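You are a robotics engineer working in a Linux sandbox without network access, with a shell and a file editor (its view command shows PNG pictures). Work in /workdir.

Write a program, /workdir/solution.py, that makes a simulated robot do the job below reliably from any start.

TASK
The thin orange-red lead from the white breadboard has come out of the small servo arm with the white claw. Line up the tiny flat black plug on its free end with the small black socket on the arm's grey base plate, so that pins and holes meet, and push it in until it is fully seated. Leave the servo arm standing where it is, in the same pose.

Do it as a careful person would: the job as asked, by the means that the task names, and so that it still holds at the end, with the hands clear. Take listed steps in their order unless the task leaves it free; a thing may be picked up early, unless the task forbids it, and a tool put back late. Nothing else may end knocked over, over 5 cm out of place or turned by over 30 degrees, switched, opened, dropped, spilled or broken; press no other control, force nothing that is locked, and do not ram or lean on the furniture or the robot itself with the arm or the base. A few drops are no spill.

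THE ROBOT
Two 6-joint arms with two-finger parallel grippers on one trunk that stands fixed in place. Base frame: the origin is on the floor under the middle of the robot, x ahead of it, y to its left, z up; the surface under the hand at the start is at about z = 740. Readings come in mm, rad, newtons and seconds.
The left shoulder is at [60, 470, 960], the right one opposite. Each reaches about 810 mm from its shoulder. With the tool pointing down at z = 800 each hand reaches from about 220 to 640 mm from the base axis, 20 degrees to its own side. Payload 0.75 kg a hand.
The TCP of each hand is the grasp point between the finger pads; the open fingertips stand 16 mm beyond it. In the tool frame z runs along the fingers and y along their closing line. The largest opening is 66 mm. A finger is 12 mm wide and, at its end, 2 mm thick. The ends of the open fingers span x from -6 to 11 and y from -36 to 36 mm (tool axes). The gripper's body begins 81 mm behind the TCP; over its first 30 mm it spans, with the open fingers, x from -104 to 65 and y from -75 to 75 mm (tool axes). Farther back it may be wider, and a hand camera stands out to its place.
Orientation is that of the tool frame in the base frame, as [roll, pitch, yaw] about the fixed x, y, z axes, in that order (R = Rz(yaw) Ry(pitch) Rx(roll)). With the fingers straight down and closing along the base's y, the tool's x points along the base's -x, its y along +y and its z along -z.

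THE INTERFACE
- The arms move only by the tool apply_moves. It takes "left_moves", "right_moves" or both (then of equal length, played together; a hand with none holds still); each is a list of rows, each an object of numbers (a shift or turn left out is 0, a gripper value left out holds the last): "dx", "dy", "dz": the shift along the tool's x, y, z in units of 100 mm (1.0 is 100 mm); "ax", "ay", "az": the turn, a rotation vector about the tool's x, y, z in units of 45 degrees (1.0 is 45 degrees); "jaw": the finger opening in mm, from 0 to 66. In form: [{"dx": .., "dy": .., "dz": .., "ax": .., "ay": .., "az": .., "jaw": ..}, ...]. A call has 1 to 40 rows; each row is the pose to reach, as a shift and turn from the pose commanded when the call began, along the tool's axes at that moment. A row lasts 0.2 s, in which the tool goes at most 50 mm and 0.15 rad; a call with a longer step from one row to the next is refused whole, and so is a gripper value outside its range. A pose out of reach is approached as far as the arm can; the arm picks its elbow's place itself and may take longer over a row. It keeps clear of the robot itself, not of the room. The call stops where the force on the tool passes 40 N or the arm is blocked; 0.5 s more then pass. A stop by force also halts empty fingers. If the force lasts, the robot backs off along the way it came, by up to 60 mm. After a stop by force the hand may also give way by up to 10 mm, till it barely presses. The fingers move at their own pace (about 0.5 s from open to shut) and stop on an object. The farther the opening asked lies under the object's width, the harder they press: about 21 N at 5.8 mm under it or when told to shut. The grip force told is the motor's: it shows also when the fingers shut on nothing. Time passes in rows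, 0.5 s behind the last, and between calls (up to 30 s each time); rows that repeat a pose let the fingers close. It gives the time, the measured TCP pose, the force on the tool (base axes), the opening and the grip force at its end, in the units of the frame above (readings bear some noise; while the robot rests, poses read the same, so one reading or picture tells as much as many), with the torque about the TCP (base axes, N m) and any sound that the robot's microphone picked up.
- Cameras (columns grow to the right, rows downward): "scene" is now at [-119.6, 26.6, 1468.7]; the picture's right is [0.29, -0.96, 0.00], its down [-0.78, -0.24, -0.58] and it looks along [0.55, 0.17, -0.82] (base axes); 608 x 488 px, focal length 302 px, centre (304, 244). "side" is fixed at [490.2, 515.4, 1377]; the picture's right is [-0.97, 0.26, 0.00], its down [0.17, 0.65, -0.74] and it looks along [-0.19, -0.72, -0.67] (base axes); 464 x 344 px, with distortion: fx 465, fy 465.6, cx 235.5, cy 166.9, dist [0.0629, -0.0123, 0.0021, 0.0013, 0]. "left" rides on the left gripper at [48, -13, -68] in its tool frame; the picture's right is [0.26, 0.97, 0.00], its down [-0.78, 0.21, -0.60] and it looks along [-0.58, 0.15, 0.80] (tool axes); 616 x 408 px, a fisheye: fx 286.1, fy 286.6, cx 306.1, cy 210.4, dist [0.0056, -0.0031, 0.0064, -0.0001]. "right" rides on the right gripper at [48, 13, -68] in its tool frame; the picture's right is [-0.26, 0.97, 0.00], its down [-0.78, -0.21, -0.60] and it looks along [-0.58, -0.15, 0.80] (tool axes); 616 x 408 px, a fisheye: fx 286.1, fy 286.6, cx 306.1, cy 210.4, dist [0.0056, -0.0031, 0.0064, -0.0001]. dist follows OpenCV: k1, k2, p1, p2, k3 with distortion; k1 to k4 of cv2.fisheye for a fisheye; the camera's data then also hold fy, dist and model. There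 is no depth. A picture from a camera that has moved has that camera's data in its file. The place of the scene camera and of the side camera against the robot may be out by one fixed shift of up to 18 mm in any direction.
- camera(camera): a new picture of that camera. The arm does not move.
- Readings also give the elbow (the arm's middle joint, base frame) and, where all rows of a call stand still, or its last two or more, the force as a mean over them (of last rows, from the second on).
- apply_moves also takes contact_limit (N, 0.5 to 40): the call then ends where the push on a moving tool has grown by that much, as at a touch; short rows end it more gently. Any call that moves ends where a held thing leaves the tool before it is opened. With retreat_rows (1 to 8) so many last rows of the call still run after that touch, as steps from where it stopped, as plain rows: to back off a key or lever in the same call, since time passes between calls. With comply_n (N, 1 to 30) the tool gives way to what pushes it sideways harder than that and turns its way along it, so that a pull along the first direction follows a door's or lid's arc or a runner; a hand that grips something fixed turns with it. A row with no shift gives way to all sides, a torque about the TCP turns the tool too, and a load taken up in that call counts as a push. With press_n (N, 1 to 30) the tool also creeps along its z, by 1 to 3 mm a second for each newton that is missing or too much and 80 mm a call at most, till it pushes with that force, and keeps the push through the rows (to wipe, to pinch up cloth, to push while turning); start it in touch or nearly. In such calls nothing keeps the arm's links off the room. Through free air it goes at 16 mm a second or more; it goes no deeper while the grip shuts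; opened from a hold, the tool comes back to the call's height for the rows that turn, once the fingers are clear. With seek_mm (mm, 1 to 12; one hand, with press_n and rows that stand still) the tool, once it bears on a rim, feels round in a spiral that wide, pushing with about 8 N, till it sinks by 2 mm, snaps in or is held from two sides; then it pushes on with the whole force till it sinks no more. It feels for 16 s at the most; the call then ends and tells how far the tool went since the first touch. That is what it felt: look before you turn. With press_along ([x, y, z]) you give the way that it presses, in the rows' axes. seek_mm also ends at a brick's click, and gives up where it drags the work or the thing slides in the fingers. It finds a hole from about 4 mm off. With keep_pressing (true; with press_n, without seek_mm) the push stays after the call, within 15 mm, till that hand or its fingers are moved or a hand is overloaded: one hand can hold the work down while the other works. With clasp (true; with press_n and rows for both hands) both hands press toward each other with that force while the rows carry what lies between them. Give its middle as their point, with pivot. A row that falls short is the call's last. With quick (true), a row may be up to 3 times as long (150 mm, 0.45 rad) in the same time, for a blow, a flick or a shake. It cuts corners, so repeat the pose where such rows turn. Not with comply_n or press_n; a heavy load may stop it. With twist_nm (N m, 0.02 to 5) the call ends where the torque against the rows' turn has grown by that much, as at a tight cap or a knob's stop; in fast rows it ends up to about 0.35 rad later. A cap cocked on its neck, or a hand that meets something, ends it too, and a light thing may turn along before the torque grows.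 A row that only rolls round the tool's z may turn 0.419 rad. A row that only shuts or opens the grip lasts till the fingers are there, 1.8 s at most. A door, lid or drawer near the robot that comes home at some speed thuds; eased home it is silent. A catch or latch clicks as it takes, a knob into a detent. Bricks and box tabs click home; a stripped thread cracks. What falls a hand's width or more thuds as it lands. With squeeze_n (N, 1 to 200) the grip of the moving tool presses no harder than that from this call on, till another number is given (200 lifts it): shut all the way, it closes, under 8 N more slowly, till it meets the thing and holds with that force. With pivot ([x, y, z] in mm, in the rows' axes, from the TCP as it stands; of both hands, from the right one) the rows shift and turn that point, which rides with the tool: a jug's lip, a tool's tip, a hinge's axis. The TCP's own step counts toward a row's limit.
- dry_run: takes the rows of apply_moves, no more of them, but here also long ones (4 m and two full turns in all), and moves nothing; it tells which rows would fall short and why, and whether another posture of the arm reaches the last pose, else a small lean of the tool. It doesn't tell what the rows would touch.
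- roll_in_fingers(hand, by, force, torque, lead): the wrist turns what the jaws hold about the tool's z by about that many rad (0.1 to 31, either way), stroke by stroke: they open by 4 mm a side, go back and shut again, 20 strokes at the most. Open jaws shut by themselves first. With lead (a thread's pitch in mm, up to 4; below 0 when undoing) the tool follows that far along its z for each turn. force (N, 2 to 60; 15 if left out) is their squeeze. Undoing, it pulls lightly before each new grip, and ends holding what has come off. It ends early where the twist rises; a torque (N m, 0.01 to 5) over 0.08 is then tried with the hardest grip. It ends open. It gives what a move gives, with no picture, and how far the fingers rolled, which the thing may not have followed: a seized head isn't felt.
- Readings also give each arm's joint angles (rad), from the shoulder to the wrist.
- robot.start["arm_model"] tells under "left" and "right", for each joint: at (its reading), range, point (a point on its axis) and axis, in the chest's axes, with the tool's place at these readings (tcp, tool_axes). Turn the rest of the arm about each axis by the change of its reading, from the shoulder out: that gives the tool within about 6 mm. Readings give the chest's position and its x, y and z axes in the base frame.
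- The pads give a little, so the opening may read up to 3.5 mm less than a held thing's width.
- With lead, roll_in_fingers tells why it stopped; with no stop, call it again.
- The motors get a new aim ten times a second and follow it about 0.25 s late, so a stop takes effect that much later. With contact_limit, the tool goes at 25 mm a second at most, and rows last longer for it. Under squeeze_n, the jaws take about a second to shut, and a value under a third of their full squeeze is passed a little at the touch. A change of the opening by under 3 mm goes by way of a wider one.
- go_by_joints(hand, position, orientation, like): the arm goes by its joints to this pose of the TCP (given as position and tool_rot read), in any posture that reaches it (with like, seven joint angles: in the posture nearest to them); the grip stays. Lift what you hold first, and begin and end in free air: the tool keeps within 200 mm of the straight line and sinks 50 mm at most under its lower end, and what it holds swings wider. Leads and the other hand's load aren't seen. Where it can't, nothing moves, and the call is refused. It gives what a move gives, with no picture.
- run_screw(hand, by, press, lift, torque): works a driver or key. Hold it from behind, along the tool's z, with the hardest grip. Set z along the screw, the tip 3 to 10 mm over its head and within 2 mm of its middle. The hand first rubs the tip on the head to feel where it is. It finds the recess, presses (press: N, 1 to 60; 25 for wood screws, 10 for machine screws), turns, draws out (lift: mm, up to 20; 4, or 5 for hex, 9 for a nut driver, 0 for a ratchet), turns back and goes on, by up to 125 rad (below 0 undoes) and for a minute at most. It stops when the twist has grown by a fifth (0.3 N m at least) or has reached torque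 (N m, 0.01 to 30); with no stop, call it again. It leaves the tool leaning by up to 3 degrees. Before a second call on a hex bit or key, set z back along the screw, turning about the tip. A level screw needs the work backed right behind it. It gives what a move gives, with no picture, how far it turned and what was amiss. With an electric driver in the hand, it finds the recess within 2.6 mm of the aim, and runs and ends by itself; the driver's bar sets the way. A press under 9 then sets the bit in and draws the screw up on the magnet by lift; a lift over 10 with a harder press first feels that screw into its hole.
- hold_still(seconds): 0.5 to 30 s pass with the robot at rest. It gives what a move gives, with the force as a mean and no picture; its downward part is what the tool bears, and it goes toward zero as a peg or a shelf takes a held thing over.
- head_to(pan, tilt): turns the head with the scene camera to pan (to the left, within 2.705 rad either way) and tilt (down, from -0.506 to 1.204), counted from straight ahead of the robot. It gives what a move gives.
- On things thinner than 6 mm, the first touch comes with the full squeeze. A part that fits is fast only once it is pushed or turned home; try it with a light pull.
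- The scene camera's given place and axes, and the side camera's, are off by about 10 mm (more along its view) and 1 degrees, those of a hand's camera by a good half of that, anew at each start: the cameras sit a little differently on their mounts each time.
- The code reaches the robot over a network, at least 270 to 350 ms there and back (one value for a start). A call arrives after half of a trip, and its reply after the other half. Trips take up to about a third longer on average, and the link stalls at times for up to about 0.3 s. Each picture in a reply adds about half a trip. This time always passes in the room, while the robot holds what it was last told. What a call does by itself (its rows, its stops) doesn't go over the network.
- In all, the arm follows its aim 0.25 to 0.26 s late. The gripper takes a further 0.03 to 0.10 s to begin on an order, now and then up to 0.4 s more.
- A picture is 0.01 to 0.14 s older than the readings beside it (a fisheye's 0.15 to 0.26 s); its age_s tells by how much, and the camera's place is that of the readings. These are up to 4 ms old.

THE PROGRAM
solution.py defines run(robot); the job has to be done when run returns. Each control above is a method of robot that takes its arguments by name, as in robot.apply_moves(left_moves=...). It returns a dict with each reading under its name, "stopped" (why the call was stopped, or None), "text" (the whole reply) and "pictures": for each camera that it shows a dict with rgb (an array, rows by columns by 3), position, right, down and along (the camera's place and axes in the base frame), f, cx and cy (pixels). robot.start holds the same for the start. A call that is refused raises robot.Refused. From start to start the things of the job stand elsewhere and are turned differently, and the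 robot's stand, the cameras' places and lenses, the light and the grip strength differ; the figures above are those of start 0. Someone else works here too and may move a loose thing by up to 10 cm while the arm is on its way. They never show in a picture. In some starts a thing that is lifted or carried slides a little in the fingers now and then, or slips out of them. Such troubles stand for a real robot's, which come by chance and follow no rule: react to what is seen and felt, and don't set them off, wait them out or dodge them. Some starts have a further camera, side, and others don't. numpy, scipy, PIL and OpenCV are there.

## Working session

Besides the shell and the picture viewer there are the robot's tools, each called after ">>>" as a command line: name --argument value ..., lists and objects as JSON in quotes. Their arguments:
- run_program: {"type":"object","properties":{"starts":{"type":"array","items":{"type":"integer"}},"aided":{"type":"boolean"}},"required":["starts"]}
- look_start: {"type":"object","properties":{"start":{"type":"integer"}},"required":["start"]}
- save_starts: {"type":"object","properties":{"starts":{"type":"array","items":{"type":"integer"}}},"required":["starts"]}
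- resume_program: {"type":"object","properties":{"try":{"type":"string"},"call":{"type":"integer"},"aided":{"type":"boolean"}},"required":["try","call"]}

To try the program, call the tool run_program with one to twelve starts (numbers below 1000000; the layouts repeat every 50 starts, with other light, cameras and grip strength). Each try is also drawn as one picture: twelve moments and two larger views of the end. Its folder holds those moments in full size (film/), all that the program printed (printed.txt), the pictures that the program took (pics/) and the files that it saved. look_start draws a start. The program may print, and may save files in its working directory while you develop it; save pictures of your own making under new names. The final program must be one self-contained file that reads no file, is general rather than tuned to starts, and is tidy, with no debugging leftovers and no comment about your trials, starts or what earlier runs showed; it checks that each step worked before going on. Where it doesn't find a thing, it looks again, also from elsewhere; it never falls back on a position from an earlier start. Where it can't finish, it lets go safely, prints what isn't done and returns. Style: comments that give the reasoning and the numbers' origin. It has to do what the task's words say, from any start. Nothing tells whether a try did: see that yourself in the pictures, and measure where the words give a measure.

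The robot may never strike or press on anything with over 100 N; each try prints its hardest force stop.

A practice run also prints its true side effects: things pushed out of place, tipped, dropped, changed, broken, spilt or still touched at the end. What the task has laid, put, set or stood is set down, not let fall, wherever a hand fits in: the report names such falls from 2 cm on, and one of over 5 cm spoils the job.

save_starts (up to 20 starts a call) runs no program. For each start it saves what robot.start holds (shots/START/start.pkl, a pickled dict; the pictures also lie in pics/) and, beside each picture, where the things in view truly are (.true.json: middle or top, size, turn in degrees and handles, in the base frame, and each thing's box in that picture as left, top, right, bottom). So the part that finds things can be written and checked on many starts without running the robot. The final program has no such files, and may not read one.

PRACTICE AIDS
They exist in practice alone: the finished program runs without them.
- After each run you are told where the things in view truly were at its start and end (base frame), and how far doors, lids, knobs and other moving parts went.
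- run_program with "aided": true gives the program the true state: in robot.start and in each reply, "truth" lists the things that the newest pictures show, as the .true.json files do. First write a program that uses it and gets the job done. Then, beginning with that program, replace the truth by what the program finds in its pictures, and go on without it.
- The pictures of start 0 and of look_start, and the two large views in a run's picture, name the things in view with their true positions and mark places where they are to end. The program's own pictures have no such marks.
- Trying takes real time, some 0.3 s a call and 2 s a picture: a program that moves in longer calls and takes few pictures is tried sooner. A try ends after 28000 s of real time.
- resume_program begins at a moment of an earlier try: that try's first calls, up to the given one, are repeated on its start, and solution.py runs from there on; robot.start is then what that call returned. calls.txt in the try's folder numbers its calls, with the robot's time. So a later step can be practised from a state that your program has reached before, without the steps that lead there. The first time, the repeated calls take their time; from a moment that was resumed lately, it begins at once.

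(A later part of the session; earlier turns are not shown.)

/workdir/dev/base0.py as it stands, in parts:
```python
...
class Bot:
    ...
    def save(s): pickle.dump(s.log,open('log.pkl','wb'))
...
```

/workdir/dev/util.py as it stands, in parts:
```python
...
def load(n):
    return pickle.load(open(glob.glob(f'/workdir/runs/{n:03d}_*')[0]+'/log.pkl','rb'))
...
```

>>> run_program --starts '[42,43,44,45,46,47,48,49]'

```text
start 42: the program ran to its end; ended at 289 s after 130 calls; force stops 0; side effects: none; picture: runs/060_start42/film.png
truly, at the start (base frame, mm): servo lead rig plug middle [503.0, 117.0, 746.0], turned 17.0 degrees; servo claw rig middle [468.0, -119.0, 765.0], turned 151.0 degrees; claw finger middle [356.0, -35.0, 828.0], turned to 17.5 degrees (shut 0.0, open 35.0); claw thumb middle [337.0, -70.0, 828.0], turned to 17.5 degrees (shut 0.0, open 35.0); claw wrist middle [383.0, -66.0, 815.0], turned to 0.0 degrees (shut -75.0, open 75.0); claw boom middle [432.0, -89.0, 826.0], turned to -0.0 degrees (shut -25.0, open 50.0); claw turntable middle [470.0, -116.0, 815.0], turned to -0.0 degrees (shut -75.0, open 75.0); knob board middle [572.0, 287.0, 760.0], turned -52.0 degrees; servo lead middle [625.0, 202.0, 757.0]; crocodile clip middle [600.0, 362.0, 800.0], turned -142.0 degrees; claw wire middle [616.0, 344.0, 798.0]; roll wire middle [603.0, 366.0, 793.0]; pan wire middle [605.0, 365.0, 794.0]; crocodile clip middle [658.0, 288.0, 793.0], turned -142.0 degrees; tilt wire middle [649.0, 330.0, 801.0]
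truly, at the end (base frame, mm): servo lead rig plug middle [504.0, -162.0, 762.0], turned 151.0 degrees; servo claw rig middle [468.0, -119.0, 765.0], turned 151.0 degrees; stripboard middle [525.0, -595.0, 748.0], turned -84.0 degrees; pliers middle [607.0, -615.0, 748.0], turned -94.0 degrees; crocodile clip middle [617.0, 290.0, 782.0], turned -173.0 degrees; knob board middle [549.0, 239.0, 761.0], turned -82.0 degrees; weight disc middle [648.0, 363.0, 768.0], turned -102.0 degrees; pan wire middle [621.0, 288.0, 783.0]; fibreboard base plate middle [682.0, 451.0, 742.0], turned -113.0 degrees; claw turntable middle [470.0, -116.0, 815.0], turned to -0.0 degrees (shut -75.0, open 75.0); claw boom middle [432.0, -89.0, 826.0], turned to -0.1 degrees (shut -25.0, open 50.0); tilt wire middle [642.0, 237.0, 780.0]; test cube middle [700.0, -335.0, 748.0], turned -78.0 degrees; screw dish middle [730.0, -410.0, 753.0], turned -90.0 degrees; claw thumb middle [337.0, -70.0, 828.0], turned to 17.5 degrees (shut 0.0, open 35.0); crocodile clip middle [626.0, 196.0, 774.0], turned -173.0 degrees
truly, parts that move: claw finger turns from 0 (shut) to 35 (open) degrees: 17.5 at the start, 17.5 to 17.5 on the way, 17.5 at the end; claw thumb turns from 0 (shut) to 35 (open) degrees: 17.5 at the start, 17.5 to 17.5 on the way, 17.5 at the end; claw wrist turns from -75 (shut) to 75 (open) degrees: 0 at the start, 0 to 0 on the way, 0 at the end; claw boom turns from -25 (shut) to 50 (open) degrees: -0 at the start, -0.1 to -0 on the way, -0.1 at the end; claw turntable turns from -75 (shut) to 75 (open) degrees: -0 at the start, -0 to -0 on the way, -0 at the end; tilt knob turns from -150 (shut) to 150 (open) degrees: -50 at the start, -50 to -50 on the way, -50 at the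 end; claw knob turns from -150 (shut) to 150 (open) degrees: 0 at the start, 0 to 0 on the way, 0 at the end; roll knob turns from -150 (shut) to 150 (open) degrees: -0 at the start, -0 to -0 on the way, -0 at the end
The lead is some 93 mm too short, so it will have drawn the breadboard along.

start 43: the program ran to its end; ended at 194 s after 94 calls; force stops 0; side effects: none; picture: runs/060_start43/film.png
truly, at the start (base frame, mm): servo lead rig plug middle [498.0, 68.0, 746.0], turned 118.0 degrees; servo claw rig middle [430.0, -108.0, 765.0], turned 174.0 degrees; claw thumb middle [290.0, -113.0, 828.0], turned to 17.5 degrees (shut 0.0, open 35.0); claw finger middle [294.0, -74.0, 828.0], turned to 17.5 degrees (shut 0.0, open 35.0); claw boom middle [385.0, -94.0, 826.0], turned to -0.0 degrees (shut -25.0, open 50.0); claw wrist middle [331.0, -91.0, 815.0], turned to 0.0 degrees (shut -75.0, open 75.0); claw turntable middle [430.0, -105.0, 815.0], turned to -0.0 degrees (shut -75.0, open 75.0); roll knob middle [494.0, 244.0, 769.0], turned to -0.0 degrees (shut -150.0, open 150.0); pan knob middle [474.0, 269.0, 769.0], turned to 0.0 degrees (shut -150.0, open 150.0); knob board middle [522.0, 237.0, 760.0], turned -52.0 degrees; crocodile clip middle [550.0, 312.0, 800.0], turned -142.0 degrees; crocodile clip middle [609.0, 238.0, 793.0], turned -142.0 degrees; roll wire middle [553.0, 316.0, 793.0]; pan wire middle [555.0, 315.0, 794.0]; servo lead middle [615.0, 164.0, 758.0]; tilt wire middle [599.0, 280.0, 801.0]
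truly, at the end (base frame, mm): servo lead rig plug middle [479.0, -135.0, 762.0], turned 173.0 degrees; servo claw rig middle [430.0, -108.0, 765.0], turned 174.0 degrees; crocodile clip middle [550.0, 312.0, 800.0], turned -142.0 degrees; roll wire middle [553.0, 316.0, 793.0]; pan wire middle [555.0, 315.0, 794.0]; stripboard middle [475.0, -645.0, 748.0], turned -84.0 degrees; pan knob middle [474.0, 269.0, 769.0], turned to 0.0 degrees (shut -150.0, open 150.0); roll knob middle [494.0, 244.0, 769.0], turned to -0.0 degrees (shut -150.0, open 150.0); pliers middle [557.0, -666.0, 748.0], turned -94.0 degrees; weight disc middle [599.0, 313.0, 768.0], turned -102.0 degrees; breadboard middle [634.0, 321.0, 806.0], turned -142.0 degrees; tilt knob middle [513.0, 219.0, 769.0], turned to -50.0 degrees (shut -150.0, open 150.0); knob board middle [522.0, 237.0, 760.0], turned -52.0 degrees; fibreboard base plate middle [632.0, 400.0, 742.0], turned -113.0 degrees; test cube middle [650.0, -385.0, 748.0], turned -78.0 degrees; claw knob middle [533.0, 194.0, 769.0], turned to 0.0 degrees (shut -150.0, open 150.0)
truly, parts that move: claw thumb turns from 0 (shut) to 35 (open) degrees: 17.5 at the start, 17.5 to 17.5 on the way, 17.5 at the end; claw finger turns from 0 (shut) to 35 (open) degrees: 17.5 at the start, 17.5 to 17.5 on the way, 17.5 at the end; claw boom turns from -25 (shut) to 50 (open) degrees: -0 at the start, -0.1 to -0 on the way, -0.1 at the end; claw wrist turns from -75 (shut) to 75 (open) degrees: 0 at the start, 0 to 0 on the way, 0 at the end; claw turntable turns from -75 (shut) to 75 (open) degrees: -0 at the start, -0 to -0 on the way, -0 at the end; roll knob turns from -150 (shut) to 150 (open) degrees: -0 at the start, -0 to -0 on the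 way, -0 at the end; pan knob turns from -150 (shut) to 150 (open) degrees: 0 at the start, 0 to 0 on the way, 0 at the end; claw knob turns from -150 (shut) to 150 (open) degrees: 0 at the start, 0 to 0 on the way, 0 at the end

start 44: the program ran to its end; ended at 196 s after 91 calls; force stops 0; side effects: none; picture: runs/060_start44/film.png
truly, at the start (base frame, mm): servo lead rig plug middle [361.0, 1.0, 746.0], turned 147.0 degrees; servo claw rig middle [369.0, -160.0, 765.0], turned 10.0 degrees; claw boom middle [416.0, -162.0, 826.0], turned to -0.0 degrees (shut -25.0, open 50.0); claw turntable middle [370.0, -164.0, 815.0], turned to -0.0 degrees (shut -75.0, open 75.0); claw wrist middle [469.0, -149.0, 815.0], turned to 0.0 degrees (shut -75.0, open 75.0); claw finger middle [509.0, -156.0, 828.0], turned to 17.5 degrees (shut 0.0, open 35.0); claw thumb middle [502.0, -118.0, 828.0], turned to 17.5 degrees (shut 0.0, open 35.0); pan knob middle [524.0, 219.0, 769.0], turned to 0.0 degrees (shut -150.0, open 150.0); roll knob middle [544.0, 194.0, 769.0], turned to -0.0 degrees (shut -150.0, open 150.0); servo lead middle [567.0, 108.0, 764.0]; tilt knob middle [563.0, 169.0, 769.0], turned to -50.0 degrees (shut -150.0, open 150.0); knob board middle [572.0, 187.0, 760.0], turned -52.0 degrees
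truly, at the end (base frame, mm): servo lead rig plug middle [314.0, -148.0, 762.0], turned 9.0 degrees; servo claw rig middle [369.0, -160.0, 765.0], turned 10.0 degrees; claw boom middle [416.0, -162.0, 826.0], turned to -0.1 degrees (shut -25.0, open 50.0); claw turntable middle [370.0, -164.0, 815.0], turned to 0.0 degrees (shut -75.0, open 75.0); stripboard middle [525.0, -695.0, 748.0], turned -84.0 degrees; claw wrist middle [469.0, -149.0, 815.0], turned to 0.0 degrees (shut -75.0, open 75.0); claw finger middle [509.0, -156.0, 828.0], turned to 17.5 degrees (shut 0.0, open 35.0); weight disc middle [648.0, 263.0, 768.0], turned -102.0 degrees; fibreboard base plate middle [682.0, 351.0, 742.0], turned -113.0 degrees; pliers middle [607.0, -716.0, 748.0], turned -94.0 degrees; knob board middle [527.0, 166.0, 760.0], turned -75.0 degrees; test cube middle [700.0, -435.0, 748.0], turned -78.0 degrees; claw thumb middle [502.0, -118.0, 828.0], turned to 17.5 degrees (shut 0.0, open 35.0); breadboard middle [663.0, 198.0, 804.0], turned -164.0 degrees; claw knob middle [520.0, 122.0, 769.0], turned to 0.0 degrees (shut -150.0, open 150.0); screw dish middle [730.0, -510.0, 753.0], turned -90.0 degrees
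truly, parts that move: claw boom turns from -25 (shut) to 50 (open) degrees: -0 at the start, -0.1 to -0 on the way, -0.1 at the end; claw turntable turns from -75 (shut) to 75 (open) degrees: -0 at the start, -0 to -0 on the way, 0 at the end; claw wrist turns from -75 (shut) to 75 (open) degrees: 0 at the start, 0 to 0 on the way, 0 at the end; claw finger turns from 0 (shut) to 35 (open) degrees: 17.5 at the start, 17.5 to 17.5 on the way, 17.5 at the end; claw thumb turns from 0 (shut) to 35 (open) degrees: 17.5 at the start, 17.5 to 17.5 on the way, 17.5 at the end; pan knob turns from -150 (shut) to 150 (open) degrees: 0 at the start, 0 to 0 on the way, 0 at the end; roll knob turns from -150 (shut) to 150 (open) degrees: -0 at the start, -0 to -0 on the way, 0 at the end; tilt knob turns from -150 (shut) to 150 (open) degrees: -50 at the start, -50 to -50 on the way, -50 at the end
The lead is some 95 mm too short, so it will have drawn the breadboard along.

start 45: the program ran to its end; ended at 302 s after 139 calls; force stops 0; side effects: none; picture: runs/060_start45/film.png
truly, at the start (base frame, mm): servo lead rig plug middle [334.0, -60.0, 746.0], turned -163.0 degrees; servo claw rig middle [467.0, -159.0, 765.0], turned 130.0 degrees; claw finger middle [393.0, -40.0, 828.0], turned to 17.5 degrees (shut 0.0, open 35.0); claw thumb middle [363.0, -65.0, 828.0], turned to 17.5 degrees (shut 0.0, open 35.0); claw wrist middle [408.0, -78.0, 815.0], turned to 0.0 degrees (shut -75.0, open 75.0); claw boom middle [444.0, -117.0, 826.0], turned to -0.0 degrees (shut -25.0, open 50.0); claw turntable middle [470.0, -157.0, 815.0], turned to -0.0 degrees (shut -75.0, open 75.0); servo lead middle [538.0, 95.0, 766.0]; tilt knob middle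 [563.0, 169.0, 769.0], turned to -50.0 degrees (shut -150.0, open 150.0); claw knob middle [583.0, 144.0, 769.0], turned to 0.0 degrees (shut -150.0, open 150.0); knob board middle [572.0, 187.0, 760.0], turned -52.0 degrees; test cube middle [700.0, -435.0, 748.0], turned -78.0 degrees; crocodile clip middle [600.0, 262.0, 800.0], turned -142.0 degrees; claw wire middle [616.0, 244.0, 798.0]; roll wire middle [603.0, 266.0, 793.0]; stripboard middle [525.0, -695.0, 748.0], turned -84.0 degrees
truly, at the end (base frame, mm): servo lead rig plug middle [484.0, -212.0, 762.0], turned 128.0 degrees; servo claw rig middle [467.0, -159.0, 765.0], turned 130.0 degrees; stripboard middle [525.0, -695.0, 748.0], turned -84.0 degrees; crocodile clip middle [579.0, 239.0, 800.0], turned -157.0 degrees; claw turntable middle [470.0, -157.0, 815.0], turned to -0.0 degrees (shut -75.0, open 75.0); pan wire middle [584.0, 241.0, 794.0]; claw wire middle [589.0, 219.0, 798.0]; claw boom middle [444.0, -117.0, 826.0], turned to -0.2 degrees (shut -25.0, open 50.0); test cube middle [700.0, -435.0, 748.0], turned -78.0 degrees; pliers middle [607.0, -715.0, 748.0], turned -94.0 degrees; knob board middle [532.0, 175.0, 760.0], turned -67.0 degrees; weight disc middle [648.0, 263.0, 768.0], turned -102.0 degrees; fibreboard base plate middle [682.0, 351.0, 742.0], turned -113.0 degrees; breadboard middle [662.0, 225.0, 806.0], turned -157.0 degrees; claw wrist middle [408.0, -78.0, 815.0], turned to 0.1 degrees (shut -75.0, open 75.0); screw dish middle [730.0, -510.0, 753.0], turned -90.0 degrees
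truly, parts that move: claw finger turns from 0 (shut) to 35 (open) degrees: 17.5 at the start, 17.5 to 17.5 on the way, 17.5 at the end; claw thumb turns from 0 (shut) to 35 (open) degrees: 17.5 at the start, 17.5 to 17.5 on the way, 17.5 at the end; claw wrist turns from -75 (shut) to 75 (open) degrees: 0 at the start, 0 to 0.1 on the way, 0.1 at the end; claw boom turns from -25 (shut) to 50 (open) degrees: -0 at the start, -0.2 to -0 on the way, -0.2 at the end; claw turntable turns from -75 (shut) to 75 (open) degrees: -0 at the start, -0 to -0 on the way, -0 at the end; tilt knob turns from -150 (shut) to 150 (open) degrees: -50 at the start, -50 to -50 on the way, -50 at the end; claw knob turns from -150 (shut) to 150 (open) degrees: 0 at the start, 0 to 0 on the way, 0 at the end; pan knob turns from -150 (shut) to 150 (open) degrees: 0 at the start, 0 to 0 on the way, 0 at the end
The lead is some 65 mm too short, so it will have drawn the breadboard along.

start 46: the program ran to its end; ended at 191 s after 94 calls; force stops 0; side effects: none; picture: runs/060_start46/film.png
truly, at the start (base frame, mm): servo lead rig plug middle [363.0, 11.0, 746.0], turned -84.0 degrees; servo claw rig middle [408.0, -87.0, 765.0], turned -153.0 degrees; claw thumb middle [294.0, -168.0, 828.0], turned to 17.5 degrees (shut 0.0, open 35.0); claw finger middle [276.0, -133.0, 828.0], turned to 17.5 degrees (shut 0.0, open 35.0); claw wrist middle [316.0, -127.0, 815.0], turned to 0.0 degrees (shut -75.0, open 75.0); claw boom middle [362.0, -100.0, 826.0], turned to -0.0 degrees (shut -25.0, open 50.0); claw turntable middle [406.0, -84.0, 815.0], turned to -0.0 degrees (shut -75.0, open 75.0); pan knob middle [474.0, 219.0, 769.0], turned to 0.0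 degrees (shut -150.0, open 150.0); roll knob middle [494.0, 194.0, 769.0], turned to -0.0 degrees (shut -150.0, open 150.0); tilt knob middle [513.0, 169.0, 769.0], turned to -50.0 degrees (shut -150.0, open 150.0); claw knob middle [533.0, 144.0, 769.0], turned to 0.0 degrees (shut -150.0, open 150.0); knob board middle [522.0, 187.0, 760.0], turned -52.0 degrees; crocodile clip middle [550.0, 262.0, 800.0], turned -142.0 degrees; servo lead middle [553.0, 129.0, 759.0]; claw wire middle [566.0, 244.0, 798.0]; roll wire middle [553.0, 266.0, 793.0]
truly, at the end (base frame, mm): servo lead rig plug middle [464.0, -82.0, 762.0], turned -158.0 degrees; servo claw rig middle [408.0, -87.0, 765.0], turned -153.0 degrees; crocodile clip middle [550.0, 262.0, 800.0], turned -142.0 degrees; pan wire middle [555.0, 265.0, 794.0]; claw thumb middle [295.0, -170.0, 828.0], turned to 17.5 degrees (shut 0.0, open 35.0); stripboard middle [475.0, -695.0, 748.0], turned -84.0 degrees; test cube middle [650.0, -435.0, 748.0], turned -78.0 degrees; fibreboard base plate middle [632.0, 351.0, 742.0], turned -113.0 degrees; breadboard middle [634.0, 271.0, 806.0], turned -142.0 degrees; claw finger middle [276.0, -135.0, 828.0], turned to 17.5 degrees (shut 0.0, open 35.0); weight disc middle [598.0, 263.0, 768.0], turned -102.0 degrees; claw wrist middle [317.0, -129.0, 815.0], turned to 0.0 degrees (shut -75.0, open 75.0); pliers middle [557.0, -715.0, 748.0], turned -94.0 degrees; screw dish middle [680.0, -510.0, 753.0], turned -90.0 degrees; claw boom middle [363.0, -101.0, 826.0], turned to -0.2 degrees (shut -25.0, open 50.0); knob board middle [522.0, 187.0, 760.0], turned -52.0 degrees
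truly, parts that move: claw thumb turns from 0 (shut) to 35 (open) degrees: 17.5 at the start, 17.5 to 17.5 on the way, 17.5 at the end; claw finger turns from 0 (shut) to 35 (open) degrees: 17.5 at the start, 17.5 to 17.5 on the way, 17.5 at the end; claw wrist turns from -75 (shut) to 75 (open) degrees: 0 at the start, 0 to 0 on the way, 0 at the end; claw boom turns from -25 (shut) to 50 (open) degrees: -0 at the start, -0.2 to -0 on the way, -0.2 at the end; claw turntable turns from -75 (shut) to 75 (open) degrees: -0 at the start, -0 to 1 on the way, 1 at the end; pan knob turns from -150 (shut) to 150 (open) degrees: 0 at the start, 0 to 0 on the way, 0 at the end; roll knob turns from -150 (shut) to 150 (open) degrees: -0 at the start, -0 to -0 on the way, -0 at the end; tilt knob turns from -150 (shut) to 150 (open) degrees: -50 at the start, -50 to -50 on the way, -50 at the end

start 47: the program ran to its end; ended at 219 s after 105 calls; force stops 0; side effects: none; picture: runs/060_start47/film.png
truly, at the start (base frame, mm): servo lead rig plug middle [402.0, 142.0, 746.0], turned 112.0 degrees; servo claw rig middle [429.0, -24.0, 765.0], turned 53.0 degrees; claw thumb middle [498.0, 98.0, 828.0], turned to 17.5 degrees (shut 0.0, open 35.0); claw turntable middle [432.0, -26.0, 815.0], turned to -0.0 degrees (shut -75.0, open 75.0); claw finger middle [529.0, 74.0, 828.0], turned to 17.5 degrees (shut 0.0, open 35.0); claw wrist middle [495.0, 52.0, 815.0], turned to 0.0 degrees (shut -75.0, open 75.0); claw boom middle [465.0, 7.0, 826.0], turned to -0.0 degrees (shut -25.0, open 50.0); servo lead middle [607.0, 220.0, 766.0]; knob board middle [622.0, 287.0, 760.0], turned -52.0 degrees; crocodile clip middle [650.0, 362.0, 800.0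], turned -142.0 degrees; claw wire middle [666.0, 344.0, 798.0]; roll wire middle [653.0, 366.0, 793.0]; pan wire middle [655.0, 365.0, 794.0]; tilt wire middle [699.0, 330.0, 801.0]; crocodile clip middle [708.0, 288.0, 793.0], turned -142.0 degrees
truly, at the end (base frame, mm): servo lead rig plug middle [381.0, -53.0, 762.0], turned 53.0 degrees; servo claw rig middle [429.0, -24.0, 765.0], turned 53.0 degrees; stripboard middle [575.0, -595.0, 748.0], turned -84.0 degrees; crocodile clip middle [630.0, 313.0, 802.0], turned -166.0 degrees; knob board middle [573.0, 259.0, 760.0], turned -78.0 degrees; pliers middle [657.0, -615.0, 748.0], turned -94.0 degrees; weight disc middle [698.0, 364.0, 768.0], turned -102.0 degrees; claw thumb middle [498.0, 98.0, 828.0], turned to 17.5 degrees (shut 0.0, open 35.0); crocodile clip middle [652.0, 224.0, 779.0], turned -166.0 degrees; breadboard middle [711.0, 286.0, 801.0], turned -166.0 degrees; fibreboard base plate middle [732.0, 451.0, 742.0], turned -113.0 degrees
truly, parts that move: claw thumb turns from 0 (shut) to 35 (open) degrees: 17.5 at the start, 17.5 to 17.5 on the way, 17.5 at the end; claw turntable turns from -75 (shut) to 75 (open) degrees: -0 at the start, -0 to -0 on the way, 0 at the end; claw finger turns from 0 (shut) to 35 (open) degrees: 17.5 at the start, 17.5 to 17.5 on the way, 17.5 at the end; claw wrist turns from -75 (shut) to 75 (open) degrees: 0 at the start, 0 to 0 on the way, 0 at the end; claw boom turns from -25 (shut) to 50 (open) degrees: -0 at the start, -0.1 to -0 on the way, -0.1 at the end; claw knob turns from -150 (shut) to 150 (open) degrees: 0 at the start, 0 to 0 on the way, 0 at the end; pan knob turns from -150 (shut) to 150 (open) degrees: 0 at the start, 0 to 0 on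 the way, -0 at the end; roll knob turns from -150 (shut) to 150 (open) degrees: -0 at the start, -0 to -0 on the way, -0 at the end
close views show no plug near [501. 116. 746.]
The lead is some 73 mm too short, so it will have drawn the breadboard along.

start 48: the program ran to its end; ended at 175 s after 89 calls; force stops 0; side effects: none; picture: runs/060_start48/film.png
truly, at the start (base frame, mm): servo lead rig plug middle [292.0, 140.0, 746.0], turned 124.0 degrees; servo claw rig middle [414.0, 40.0, 765.0], turned 55.0 degrees; claw turntable middle [417.0, 38.0, 815.0], turned to -0.0 degrees (shut -75.0, open 75.0); claw boom middle [448.0, 73.0, 826.0], turned to -0.0 degrees (shut -25.0, open 50.0); claw thumb middle [477.0, 165.0, 828.0], turned to 17.5 degrees (shut 0.0, open 35.0); claw wrist middle [476.0, 118.0, 815.0], turned to 0.0 degrees (shut -75.0, open 75.0); claw finger middle [510.0, 142.0, 828.0], turned to 17.5 degrees (shut 0.0, open 35.0); pan knob middle [474.0, 319.0, 769.0], turned to 0.0 degrees (shut -150.0, open 150.0); roll knob middle [494.0, 294.0, 769.0], turned to -0.0 degrees (shut -150.0, open 150.0); servo lead middle [504.0, 221.0, 766.0]; tilt knob middle [513.0, 269.0, 769.0], turned to -50.0 degrees (shut -150.0, open 150.0); claw knob middle [533.0, 244.0, 769.0], turned to 0.0 degrees (shut -150.0, open 150.0); knob board middle [522.0, 287.0, 760.0], turned -52.0 degrees; crocodile clip middle [550.0, 362.0, 800.0], turned -142.0 degrees; claw wire middle [566.0, 344.0, 798.0]; roll wire middle [553.0, 366.0, 793.0]
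truly, at the end (base frame, mm): servo lead rig plug middle [367.0, 10.0, 762.0], turned 55.0 degrees; servo claw rig middle [414.0, 40.0, 765.0], turned 55.0 degrees; crocodile clip middle [550.0, 359.0, 800.0], turned -146.0 degrees; roll wire middle [554.0, 362.0, 793.0]; pan wire middle [555.0, 361.0, 794.0]; pan knob middle [472.0, 318.0, 769.0], turned to -0.0 degrees (shut -150.0, open 150.0); stripboard middle [475.0, -595.0, 748.0], turned -84.0 degrees; claw wire middle [565.0, 341.0, 798.0]; roll knob middle [492.0, 292.0, 769.0], turned to -0.0 degrees (shut -150.0, open 150.0); tilt wire middle [597.0, 324.0, 802.0]; pliers middle [557.0, -616.0, 748.0], turned -94.0 degrees; tilt knob middle [511.0, 267.0, 769.0], turned to -50.0 degrees (shut -150.0, open 150.0); weight disc middle [599.0, 363.0, 768.0], turned -102.0 degrees; knob board middle [520.0, 285.0, 760.0], turned -53.0 degrees; breadboard middle [635.0, 361.0, 806.0], turned -146.0 degrees; claw knob middle [530.0, 242.0, 769.0], turned to 0.0 degrees (shut -150.0, open 150.0)
truly, parts that move: claw turntable turns from -75 (shut) to 75 (open) degrees: -0 at the start, -0 to -0 on the way, -0 at the end; claw boom turns from -25 (shut) to 50 (open) degrees: -0 at the start, -0.2 to -0 on the way, -0.2 at the end; claw thumb turns from 0 (shut) to 35 (open) degrees: 17.5 at the start, 17.5 to 17.5 on the way, 17.5 at the end; claw wrist turns from -75 (shut) to 75 (open) degrees: 0 at the start, 0 to 0.1 on the way, 0.1 at the end; claw finger turns from 0 (shut) to 35 (open) degrees: 17.5 at the start, 17.5 to 17.5 on the way, 17.5 at the end; pan knob turns from -150 (shut) to 150 (open) degrees: 0 at the start, 0 to 0 on the way, -0 at the end; roll knob turns from -150 (shut) to 150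 (open) degrees: -0 at the start, -0 to -0 on the way, -0 at the end; tilt knob turns from -150 (shut) to 150 (open) degrees: -50 at the start, -50 to -50 on the way, -50 at the end

start 49: the program ran to its end; ended at 288 s after 130 calls; force stops 0; side effects: none; picture: runs/060_start49/film.png
truly, at the start (base frame, mm): servo claw rig middle [447.0, -125.0, 765.0], turned 48.0 degrees; claw turntable middle [450.0, -127.0, 815.0], turned to -0.0 degrees (shut -75.0, open 75.0); claw boom middle [485.0, -96.0, 826.0], turned to -0.0 degrees (shut -25.0, open 50.0); claw wrist middle [518.0, -54.0, 815.0], turned to 0.0 degrees (shut -75.0, open 75.0); claw thumb middle [524.0, -8.0, 828.0], turned to 17.5 degrees (shut 0.0, open 35.0); claw finger middle [554.0, -35.0, 828.0], turned to 17.5 degrees (shut 0.0, open 35.0)
truly, at the end (base frame, mm): servo lead rig plug middle [397.0, -150.0, 762.0], turned 44.0 degrees; servo claw rig middle [447.0, -125.0, 765.0], turned 48.0 degrees; pan knob middle [537.0, 217.0, 769.0], turned to -0.0 degrees (shut -150.0, open 150.0); stripboard middle [575.0, -695.0, 748.0], turned -84.0 degrees; crocodile clip middle [621.0, 239.0, 800.0], turned -158.0 degrees; claw turntable middle [450.0, -127.0, 815.0], turned to 0.0 degrees (shut -75.0, open 75.0); pan wire middle [627.0, 241.0, 794.0]; roll knob middle [549.0, 188.0, 769.0], turned to -0.0 degrees (shut -150.0, open 150.0); claw wire middle [632.0, 218.0, 798.0]; claw boom middle [485.0, -96.0, 826.0], turned to -0.1 degrees (shut -25.0, open 50.0); tilt knob middle [562.0, 159.0, 769.0], turned to -50.0 degrees (shut -150.0, open 150.0); knob board middle [575.0, 174.0, 760.0], turned -67.0 degrees; pliers middle [657.0, -716.0,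 748.0], turned -94.0 degrees; tilt wire middle [659.0, 195.0, 801.0]
truly, parts that move: claw turntable turns from -75 (shut) to 75 (open) degrees: -0 at the start, -0 to -0 on the way, 0 at the end; claw boom turns from -25 (shut) to 50 (open) degrees: -0 at the start, -0.1 to -0 on the way, -0.1 at the end; claw wrist turns from -75 (shut) to 75 (open) degrees: 0 at the start, 0 to 0 on the way, 0 at the end; claw thumb turns from 0 (shut) to 35 (open) degrees: 17.5 at the start, 17.5 to 17.5 on the way, 17.5 at the end; claw finger turns from 0 (shut) to 35 (open) degrees: 17.5 at the start, 17.5 to 17.5 on the way, 17.5 at the end; tilt knob turns from -150 (shut) to 150 (open) degrees: -50 at the start, -50 to -50 on the way, -50 at the end; roll knob turns from -150 (shut) to 150 (open) degrees: -0 at the start, -0 to -0 on the way, -0 at the end; claw knob turns from -150 (shut) to 150 (open) degrees: 0 at the start, 0 to 0 on the way, -0 at the end
The lead is some 77 mm too short, so it will have drawn the breadboard along.
```

```bash
cd /workdir; cp -r dev/src dev/src_060; ls shots | tr '\n' ' '; python3 - <<'E'
import json,glob
f=sorted(glob.glob('shots/0/pics/*scene*.true.json')+glob.glob('shots/0/*scene*.true.json'))[0]
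d=json.load(open(f))
it=d if isinstance(d,list) else d.get('things',d)
for t in (it if isinstance(it,list) else it.items()):
    s=json.dumps(t)
    if any(k in s for k in ('lead','bread','knob board','disc','croco','wire','fibre')): print(s[:420])
E
cat dev/lib.py; cat dev/dbg.py; cat dev/mk.sh; ls dev
```

```text
0 1 10 11 12 13 14 15 16 17 18 19 2 3 4 5 6 7 8 9 {"name": "servo lead rig plug", "centre": [517.0, 95.0, 746.0], "size": [3.0, 12.0, 12.0], "yaw": 15.0, "tilt": 1, "foot_top_z": [740.0, 752.0]}
{"name": "knob board", "centre": [572.0, 237.0, 760.0], "size": [147.0, 91.0, 41.0], "yaw": -52.0, "tilt": 0, "foot_top_z": [740.0, 781.0], "box": [287, 179, 328, 212]}
{"name": "crocodile clip", "centre": [600.0, 312.0, 800.0], "size": [60.0, 36.0, 13.0], "yaw": -142.0, "tilt": 0, "foot_top_z": [793.0, 806.0], "box": [285, 171, 290, 183]}
{"name": "claw wire", "centre": [616.0, 294.0, 798.0], "corners": [[647.0, 329.0, 801.0], [599.0, 316.0, 810.0], [629.0, 238.0, 780.0], [629.0, 238.0, 780.0]], "top_z": 810.0}
{"name": "roll wire", "centre": [603.0, 316.0, 793.0], "corners": [[655.0, 335.0, 801.0], [651.0, 336.0, 803.0], [574.0, 285.0, 775.0], [573.0, 277.0, 770.0]], "top_z": 804.0}
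{"name": "pan wire", "centre": [605.0, 315.0, 794.0], "corners": [[671.0, 294.0, 801.0], [671.0, 294.0, 801.0], [567.0, 321.0, 776.0], [548.0, 295.0, 761.0]], "top_z": 814.0}
{"name": "servo lead", "centre": [631.0, 162.0, 757.0], "corners": [[729.0, 299.0, 793.0], [693.0, 317.0, 819.0], [498.0, 71.0, 760.0], [551.0, 32.0, 742.0]], "top_z": 829.0, "box": [303, 155, 367, 224]}
{"name": "tilt wire", "centre": [649.0, 280.0, 801.0], "corners": [[705.0, 306.0, 801.0], [702.0, 310.0, 809.0], [596.0, 237.0, 771.0], [596.0, 237.0, 771.0]], "top_z": 819.0}
{"name": "crocodile clip", "centre": [659.0, 238.0, 793.0], "size": [51.0, 15.0, 28.0], "yaw": -142.0, "tilt": 0, "foot_top_z": [779.0, 807.0]}
import glob as _g
from util import *
for _f in sorted(_g.glob('/workdir/dev/src/*.py')): exec(compile(open(_f).read(),_f,'exec'))
def toolpose(st,h): return pose(st[h+'_position'],Rotation.from_euler('xyz',st[h+'_tool_rot']).as_matrix())
def show(v,pts=None,k=1,crop=None,g=0.6,cols=None,mask=None):
    im=gam(np.ascontiguousarray(v.rgb[:,:,::-1]),g)
    if mask is not None:
        im=im.copy(); cv2.drawContours(im,cv2.findContours(mask.astype(np.uint8),cv2.RETR_LIST,cv2.CHAIN_APPROX_NONE)[0],-1,(255,100,0),1)
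    x0,y0,x1,y1=[int(a) for a in crop] if crop is not None else (0,0,im.shape[1],im.shape[0])
    im=cv2.warpAffine(im,np.array([[k,0,(.5-x0)*k-.5],[0,k,(.5-y0)*k-.5]]),(int((x1-x0)*k),int((y1-y0)*k)),flags=cv2.INTER_CUBIC)
    if pts is not None:
        for i,p in enumerate(pts):
            if np.all(np.abs(p)<3000): cv2.circle(im,(int(round((p[0]-x0+.5)*k-.5)),int(round((p[1]-y0+.5)*k-.5))),1 if k>1.5 else 0,(0,255,0) if cols is None else cols[i],-1)
    return im
def tw(T):
    t=to_twist(T); return np.r_[t[:3],np.degrees(t[3:])]
class R_: pass
def fakearm(hand,s=3):
    r=R_(); r.start=shot(s); return Arm(Link(r),hand)
def turn(x=0.,y=0.,z=0.): return Rotation.from_rotvec([x,y,z]).as_matrix()
def rigof(T):
    r=T['servo claw rig']; return pose(r['centre'][:2]+[740],about(Z,np.radians(r['yaw'])))
def getview(e,arm=None):
    v=View(e['pic'])
    if 'mount' in e:
        a=ARMS[e['cam']]; a.link.state=e['state']; a.mount,a.error=e['mount'],e['error']; v.joints=a.joints; v.frame=a.tool@a.mount; v.tool=a.tool
        v.free[grown(finger_mask(v,a.mount,a.opening),1)]=0
    return v
ARMS={h:fakearm(h) for h in HANDS}
def DBG(*a): print(*[np.round(x,2) if isinstance(x,float) else np.round(x,1) if isinstance(x,np.ndarray) else x for x in a])
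def DBG2(*a): pass
def jobof(name):
    st=pickle.load(open(f'/workdir/runs/{name}/s.pkl','rb')); r=R_(); r.start={**shot(3),**st['start']}; B=Job(Link(r)); B.__dict__.update(st['bench'])
    for A,d in zip(B.arms,st['arms']): A.__dict__.update(d)
    return B
def seen_plug(name,n):
    L,_=run_(name); E=[e for e in L if e['tag']=='view_of' and e['n']<=n][-3:]; V=[getview(e) for e in E]
    t=np.array(E[-1]['truth']['servo lead rig plug']['centre']); pl=min(plug_places(V),key=lambda p:length(p-t))
    plug,share=fit_plug(V,pl); lead,_=trace_lead(V,plug)
    return plug,lead,V
def desc(g): return 'none' if g.arm is None else f"{g.cost:.1f} {g.arm.hand} w{g.width:.0f} lean {np.degrees(np.arcsin(-g.tool[2,0])):.0f} open {g.opening:.0f}"
def pp(T): return f"{T[:3,3].round(1)} yaw {np.degrees(np.arctan2(-T[0,1],T[1,1])):.0f} tilt {np.degrees(np.arccos(np.clip(abs(T[2,2]),0,1))):.0f}"


# ---- development only
import pickle, time, sys, traceback
np.set_printoptions(precision=2,suppress=True,linewidth=200)
def tw(T):
    t=to_twist(T); return np.r_[t[:3],np.degrees(t[3:])]
_Link=Link
class Link(_Link):
    def __init__(self,robot):
        _Link.__init__(self,robot); self.log=[]; self.moves=[]; self.truth={}; self.n=0; self.note(robot.start); globals()['LINK']=self
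    def note(self,o):
        for t in o.get('truth',[]): self.truth[t['name']]=t
    def call(self,name,**k):
        o=_Link.call(self,name,**k); self.note(o); self.n+=1
        extra=[l for l in o['text'].split('\n') if not l.startswith(('left_','right_','chest','head','t:','stops so far','left joints allow','right joints allow'))]
        if extra: print('  [%d]'%self.n,extra)
        return o
    def picture(self,camera):
        o=self.robot.camera(camera=camera); self.note(o); self.n+=1
        f=sys._getframe(1); tag=f.f_code.co_name if f.f_code.co_name!='look' else f.f_back.f_code.co_name
        self.log.append(dict(cam=camera,tag=tag,n=self.n,pic=o['pictures'][camera],state={k:v for k,v in self.state.items() if k not in('pictures','arm_model','truth')},truth=dict(self.truth)))
        a=f.f_locals.get('self')
        if isinstance(a,Arm): self.log[-1].update(mount=a.mount.copy(),error=a.error.copy())
        return View(o["pictures"][camera])
_play=Arm.play
def _logged(self,commands,*a,**k):
    c0,q0=self.command,self.joints
    _play(self,commands,*a,**k); self.link.moves.append(dict(hand=self.hand,n=self.link.n,t=self.link.state['t'],c0=c0,q0=q0,c=np.array(commands),q=self.joints,F=self.reading('ft_force'),w=self.opening,truth=dict(self.link.truth),tag=sys._getframe(1).f_code.co_name))
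Arm.play=_logged
def dump():
    pickle.dump(LINK.log,open('log.pkl','wb')); pickle.dump(LINK.moves,open('moves.pkl','wb'))
def rigtruth():
    r=LINK.truth['servo claw rig']; return pose(r['centre'][:2]+[740],about(Z,np.radians(r['yaw'])))
def pt():
    if 'servo lead rig plug' not in LINK.truth: return ''
    p=LINK.truth['servo lead rig plug']; return f"TRUE {p['centre']} inrig {apply(inv(rigtruth()),p['centre']).round(1)} yaw {p['yaw']} tilt {p['tilt']}"
def store(B,name,**k):
    L=B.link; L.call('hold_still',seconds=0.5)
    d={a:b for a,b in B.__dict__.items() if a not in('link','arms','recent','sightings','tried','gazes')}
    pickle.dump(dict(bench=d,arms=[{a:b for a,b in A.__dict__.items() if a!='link'} for A in B.arms],sight=[[B.arms.index(s[0])]+s[1:] for s in B.sightings],truth=L.truth,k=k,start={a:L.robot.start[a] for a in('arm_model','chest position')}),open(name,'wb')); print('stored',name,L.n)
def restore(robot,path,cls):
    st=pickle.load(open('/workdir/runs/'+path,'rb')); robot.start.update(st['start']); L=Link(robot); L.truth={**st['truth'],**L.truth}; B=cls(L); B.__dict__.update(st['bench'])
    for A,d in zip(B.arms,st['arms']): A.__dict__.update(d)
    B.sightings=[[B.arms[s[0]]]+s[1:] for s in st['sight']]
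    return B,st['k']
def pp(T): return f"{T[:3,3].round(1)} yaw {np.degrees(np.arctan2(-T[0,1],T[1,1])):.0f} tilt {np.degrees(np.arccos(np.clip(abs(T[2,2]),0,1))):.0f}"
def DBG(*a):
    DBG2(*a)
    if a[0] not in('approach','held','socket','cyan') or a[0]!='cyan' and a[-1]<0.55: print(*[np.round(x,2) if isinstance(x,float) else np.round(x,1) if isinstance(x,np.ndarray) else x for x in a])
def DBG2(*a): print(LINK.n,*a,file=open('detail.txt','a'))
def wrap(cls,name,f):
    old=getattr(cls,name)
    def new(self,*a,**k):
        r=old(self,*a,**k); f(self,r,*a); return r
    setattr(cls,name,new)
def desc(g): return 'none' if g.arm is None else f"{g.cost:.1f} {g.arm.hand} w{g.width:.0f} lean {np.degrees(np.arcsin(-g.tool[2,0])):.0f} open {g.opening:.0f}"
wrap(Job,'plan_grip',lambda s,r,plug,lead,*a:print('[%d]'%LINK.n,pp(plug),len(lead),'grip',desc(r)))
wrap(Job,'drag',lambda s,r,d,l:DBG('dragged',float(d.cost),d.arm.hand,(apply(d.end,FINGERTIP)-apply(d.start,FINGERTIP))[:2],tw(d.end@inv(d.start))[5].round()))
wrap(Job,'sight_held',lambda s,r,g,*h:DBG2('held',pp(g.arm.tool@r),pt()))
wrap(Job,'sight_socket',lambda s,r,a,h:DBG2('hover',pp(inv(r)@a.tool@h),pt()))
_survey=Job.survey
def _s(self):
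    _survey(self); globals()['JOB']=self; store(self,'s.pkl')
Job.survey=_s
_F=Failed.__init__
def _f(self,*a): _F(self,'[%d] '%LINK.n+a[0]+' @'+'<'.join(x.name for x in traceback.extract_stack()[-2:-6:-1]))
Failed.__init__=_f
wrap(Job,'inspect',lambda s,r,*a:DBG2('arch',apply(inv(r[0]),r[1][2:7])[:,0].mean(),pp(r[0]),pt()))
_run=run
def run(robot):
    try: _run(robot)
    finally: dump()
    print('END',LINK.n,LINK.state['t'],pt())
def resume(robot,name,call):
    B,_=restore(robot,name+'/s.pkl',Job); B.link.call('hold_still',seconds=0.5); B.link.n=call
    for m in pickle.load(open(f'/workdir/runs/{name}/moves.pkl','rb')):
        if m['n']<=call: B.arms[HANDS.index(m['hand'])].command=m['c'][-1]
    return B
PATIENCE=1200
#!/bin/sh
# mk.sh: dev build;  mk.sh final: without the debugging lines
cd /workdir/dev
if [ "$1" = final ]; then cat src/*.py | grep -v 'DBG' > ../solution.py; else cat src/*.py dbg.py $1 > ../solution.py; fi
python -m py_compile ../solution.py && wc -l ../solution.py
a_.py
ba.py
base0.py
cal.py
cal2.pkl
cal2.py
cal3.py
d.py
dbg.py
dyn.py
e1.py
e2.py
e3.py
ed.py
ev.py
fing.py
fing2.py
jit.py
lib.py
mk.sh
mkset.py
mkset2.py
mont.py
offer.py
old_90_job.py
reach.py
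rigfit.py
rigfit2.py
seat.py
shapes.py
src
src_036
src_039
src_043
src_045
src_049
src_050
src_058
src_059
src_060
src_old
strip.py
t.py
t1.py
t_ctl.py
t_dep.py
t_drags.py
t_far.py
t_fit.py
t_ins.py
t_l7.py
t_map.py
t_pick.py
t_plan.py
t_plug.py
t_route.py
t_route2.py
t_s1.py
t_s2.py
t_s3.py
t_s4.py
t_s5.py
t_s6.py
t_stop.py
t_sv.py
t_swing.py
t_swing2.py
t_trace.py
t_v.py
top.py
util.py
v1.py
v2.py
vp.py
x0.py
x1.py
x2.py
x3.py
x4.py
x5.py
x6.py
x7.py
x8.py
x9.py
y1.py
y10.py
y11.py
y12.py
y2.py
y3.py
y4.py
y5.py
y6.py
y7.py
y8.py
y9.py
```

```bash
cd /workdir/runs; python3 -c "
from PIL import Image
import glob
W=Image.new('RGB',(3*660,2*450))
for i,s in enumerate((42,44,45,47,49,48)):
    f=sorted(glob.glob(f'060_start{s}/film/*'))[-1]
    im=Image.open(f).convert('RGB')
    W.paste(im.crop((180,160,400,310)).resize((660,450),Image.BICUBIC),(660*(i%3),450*(i//3)))
W.save('/tmp/a.png')
"
```

```text
(no output)
```

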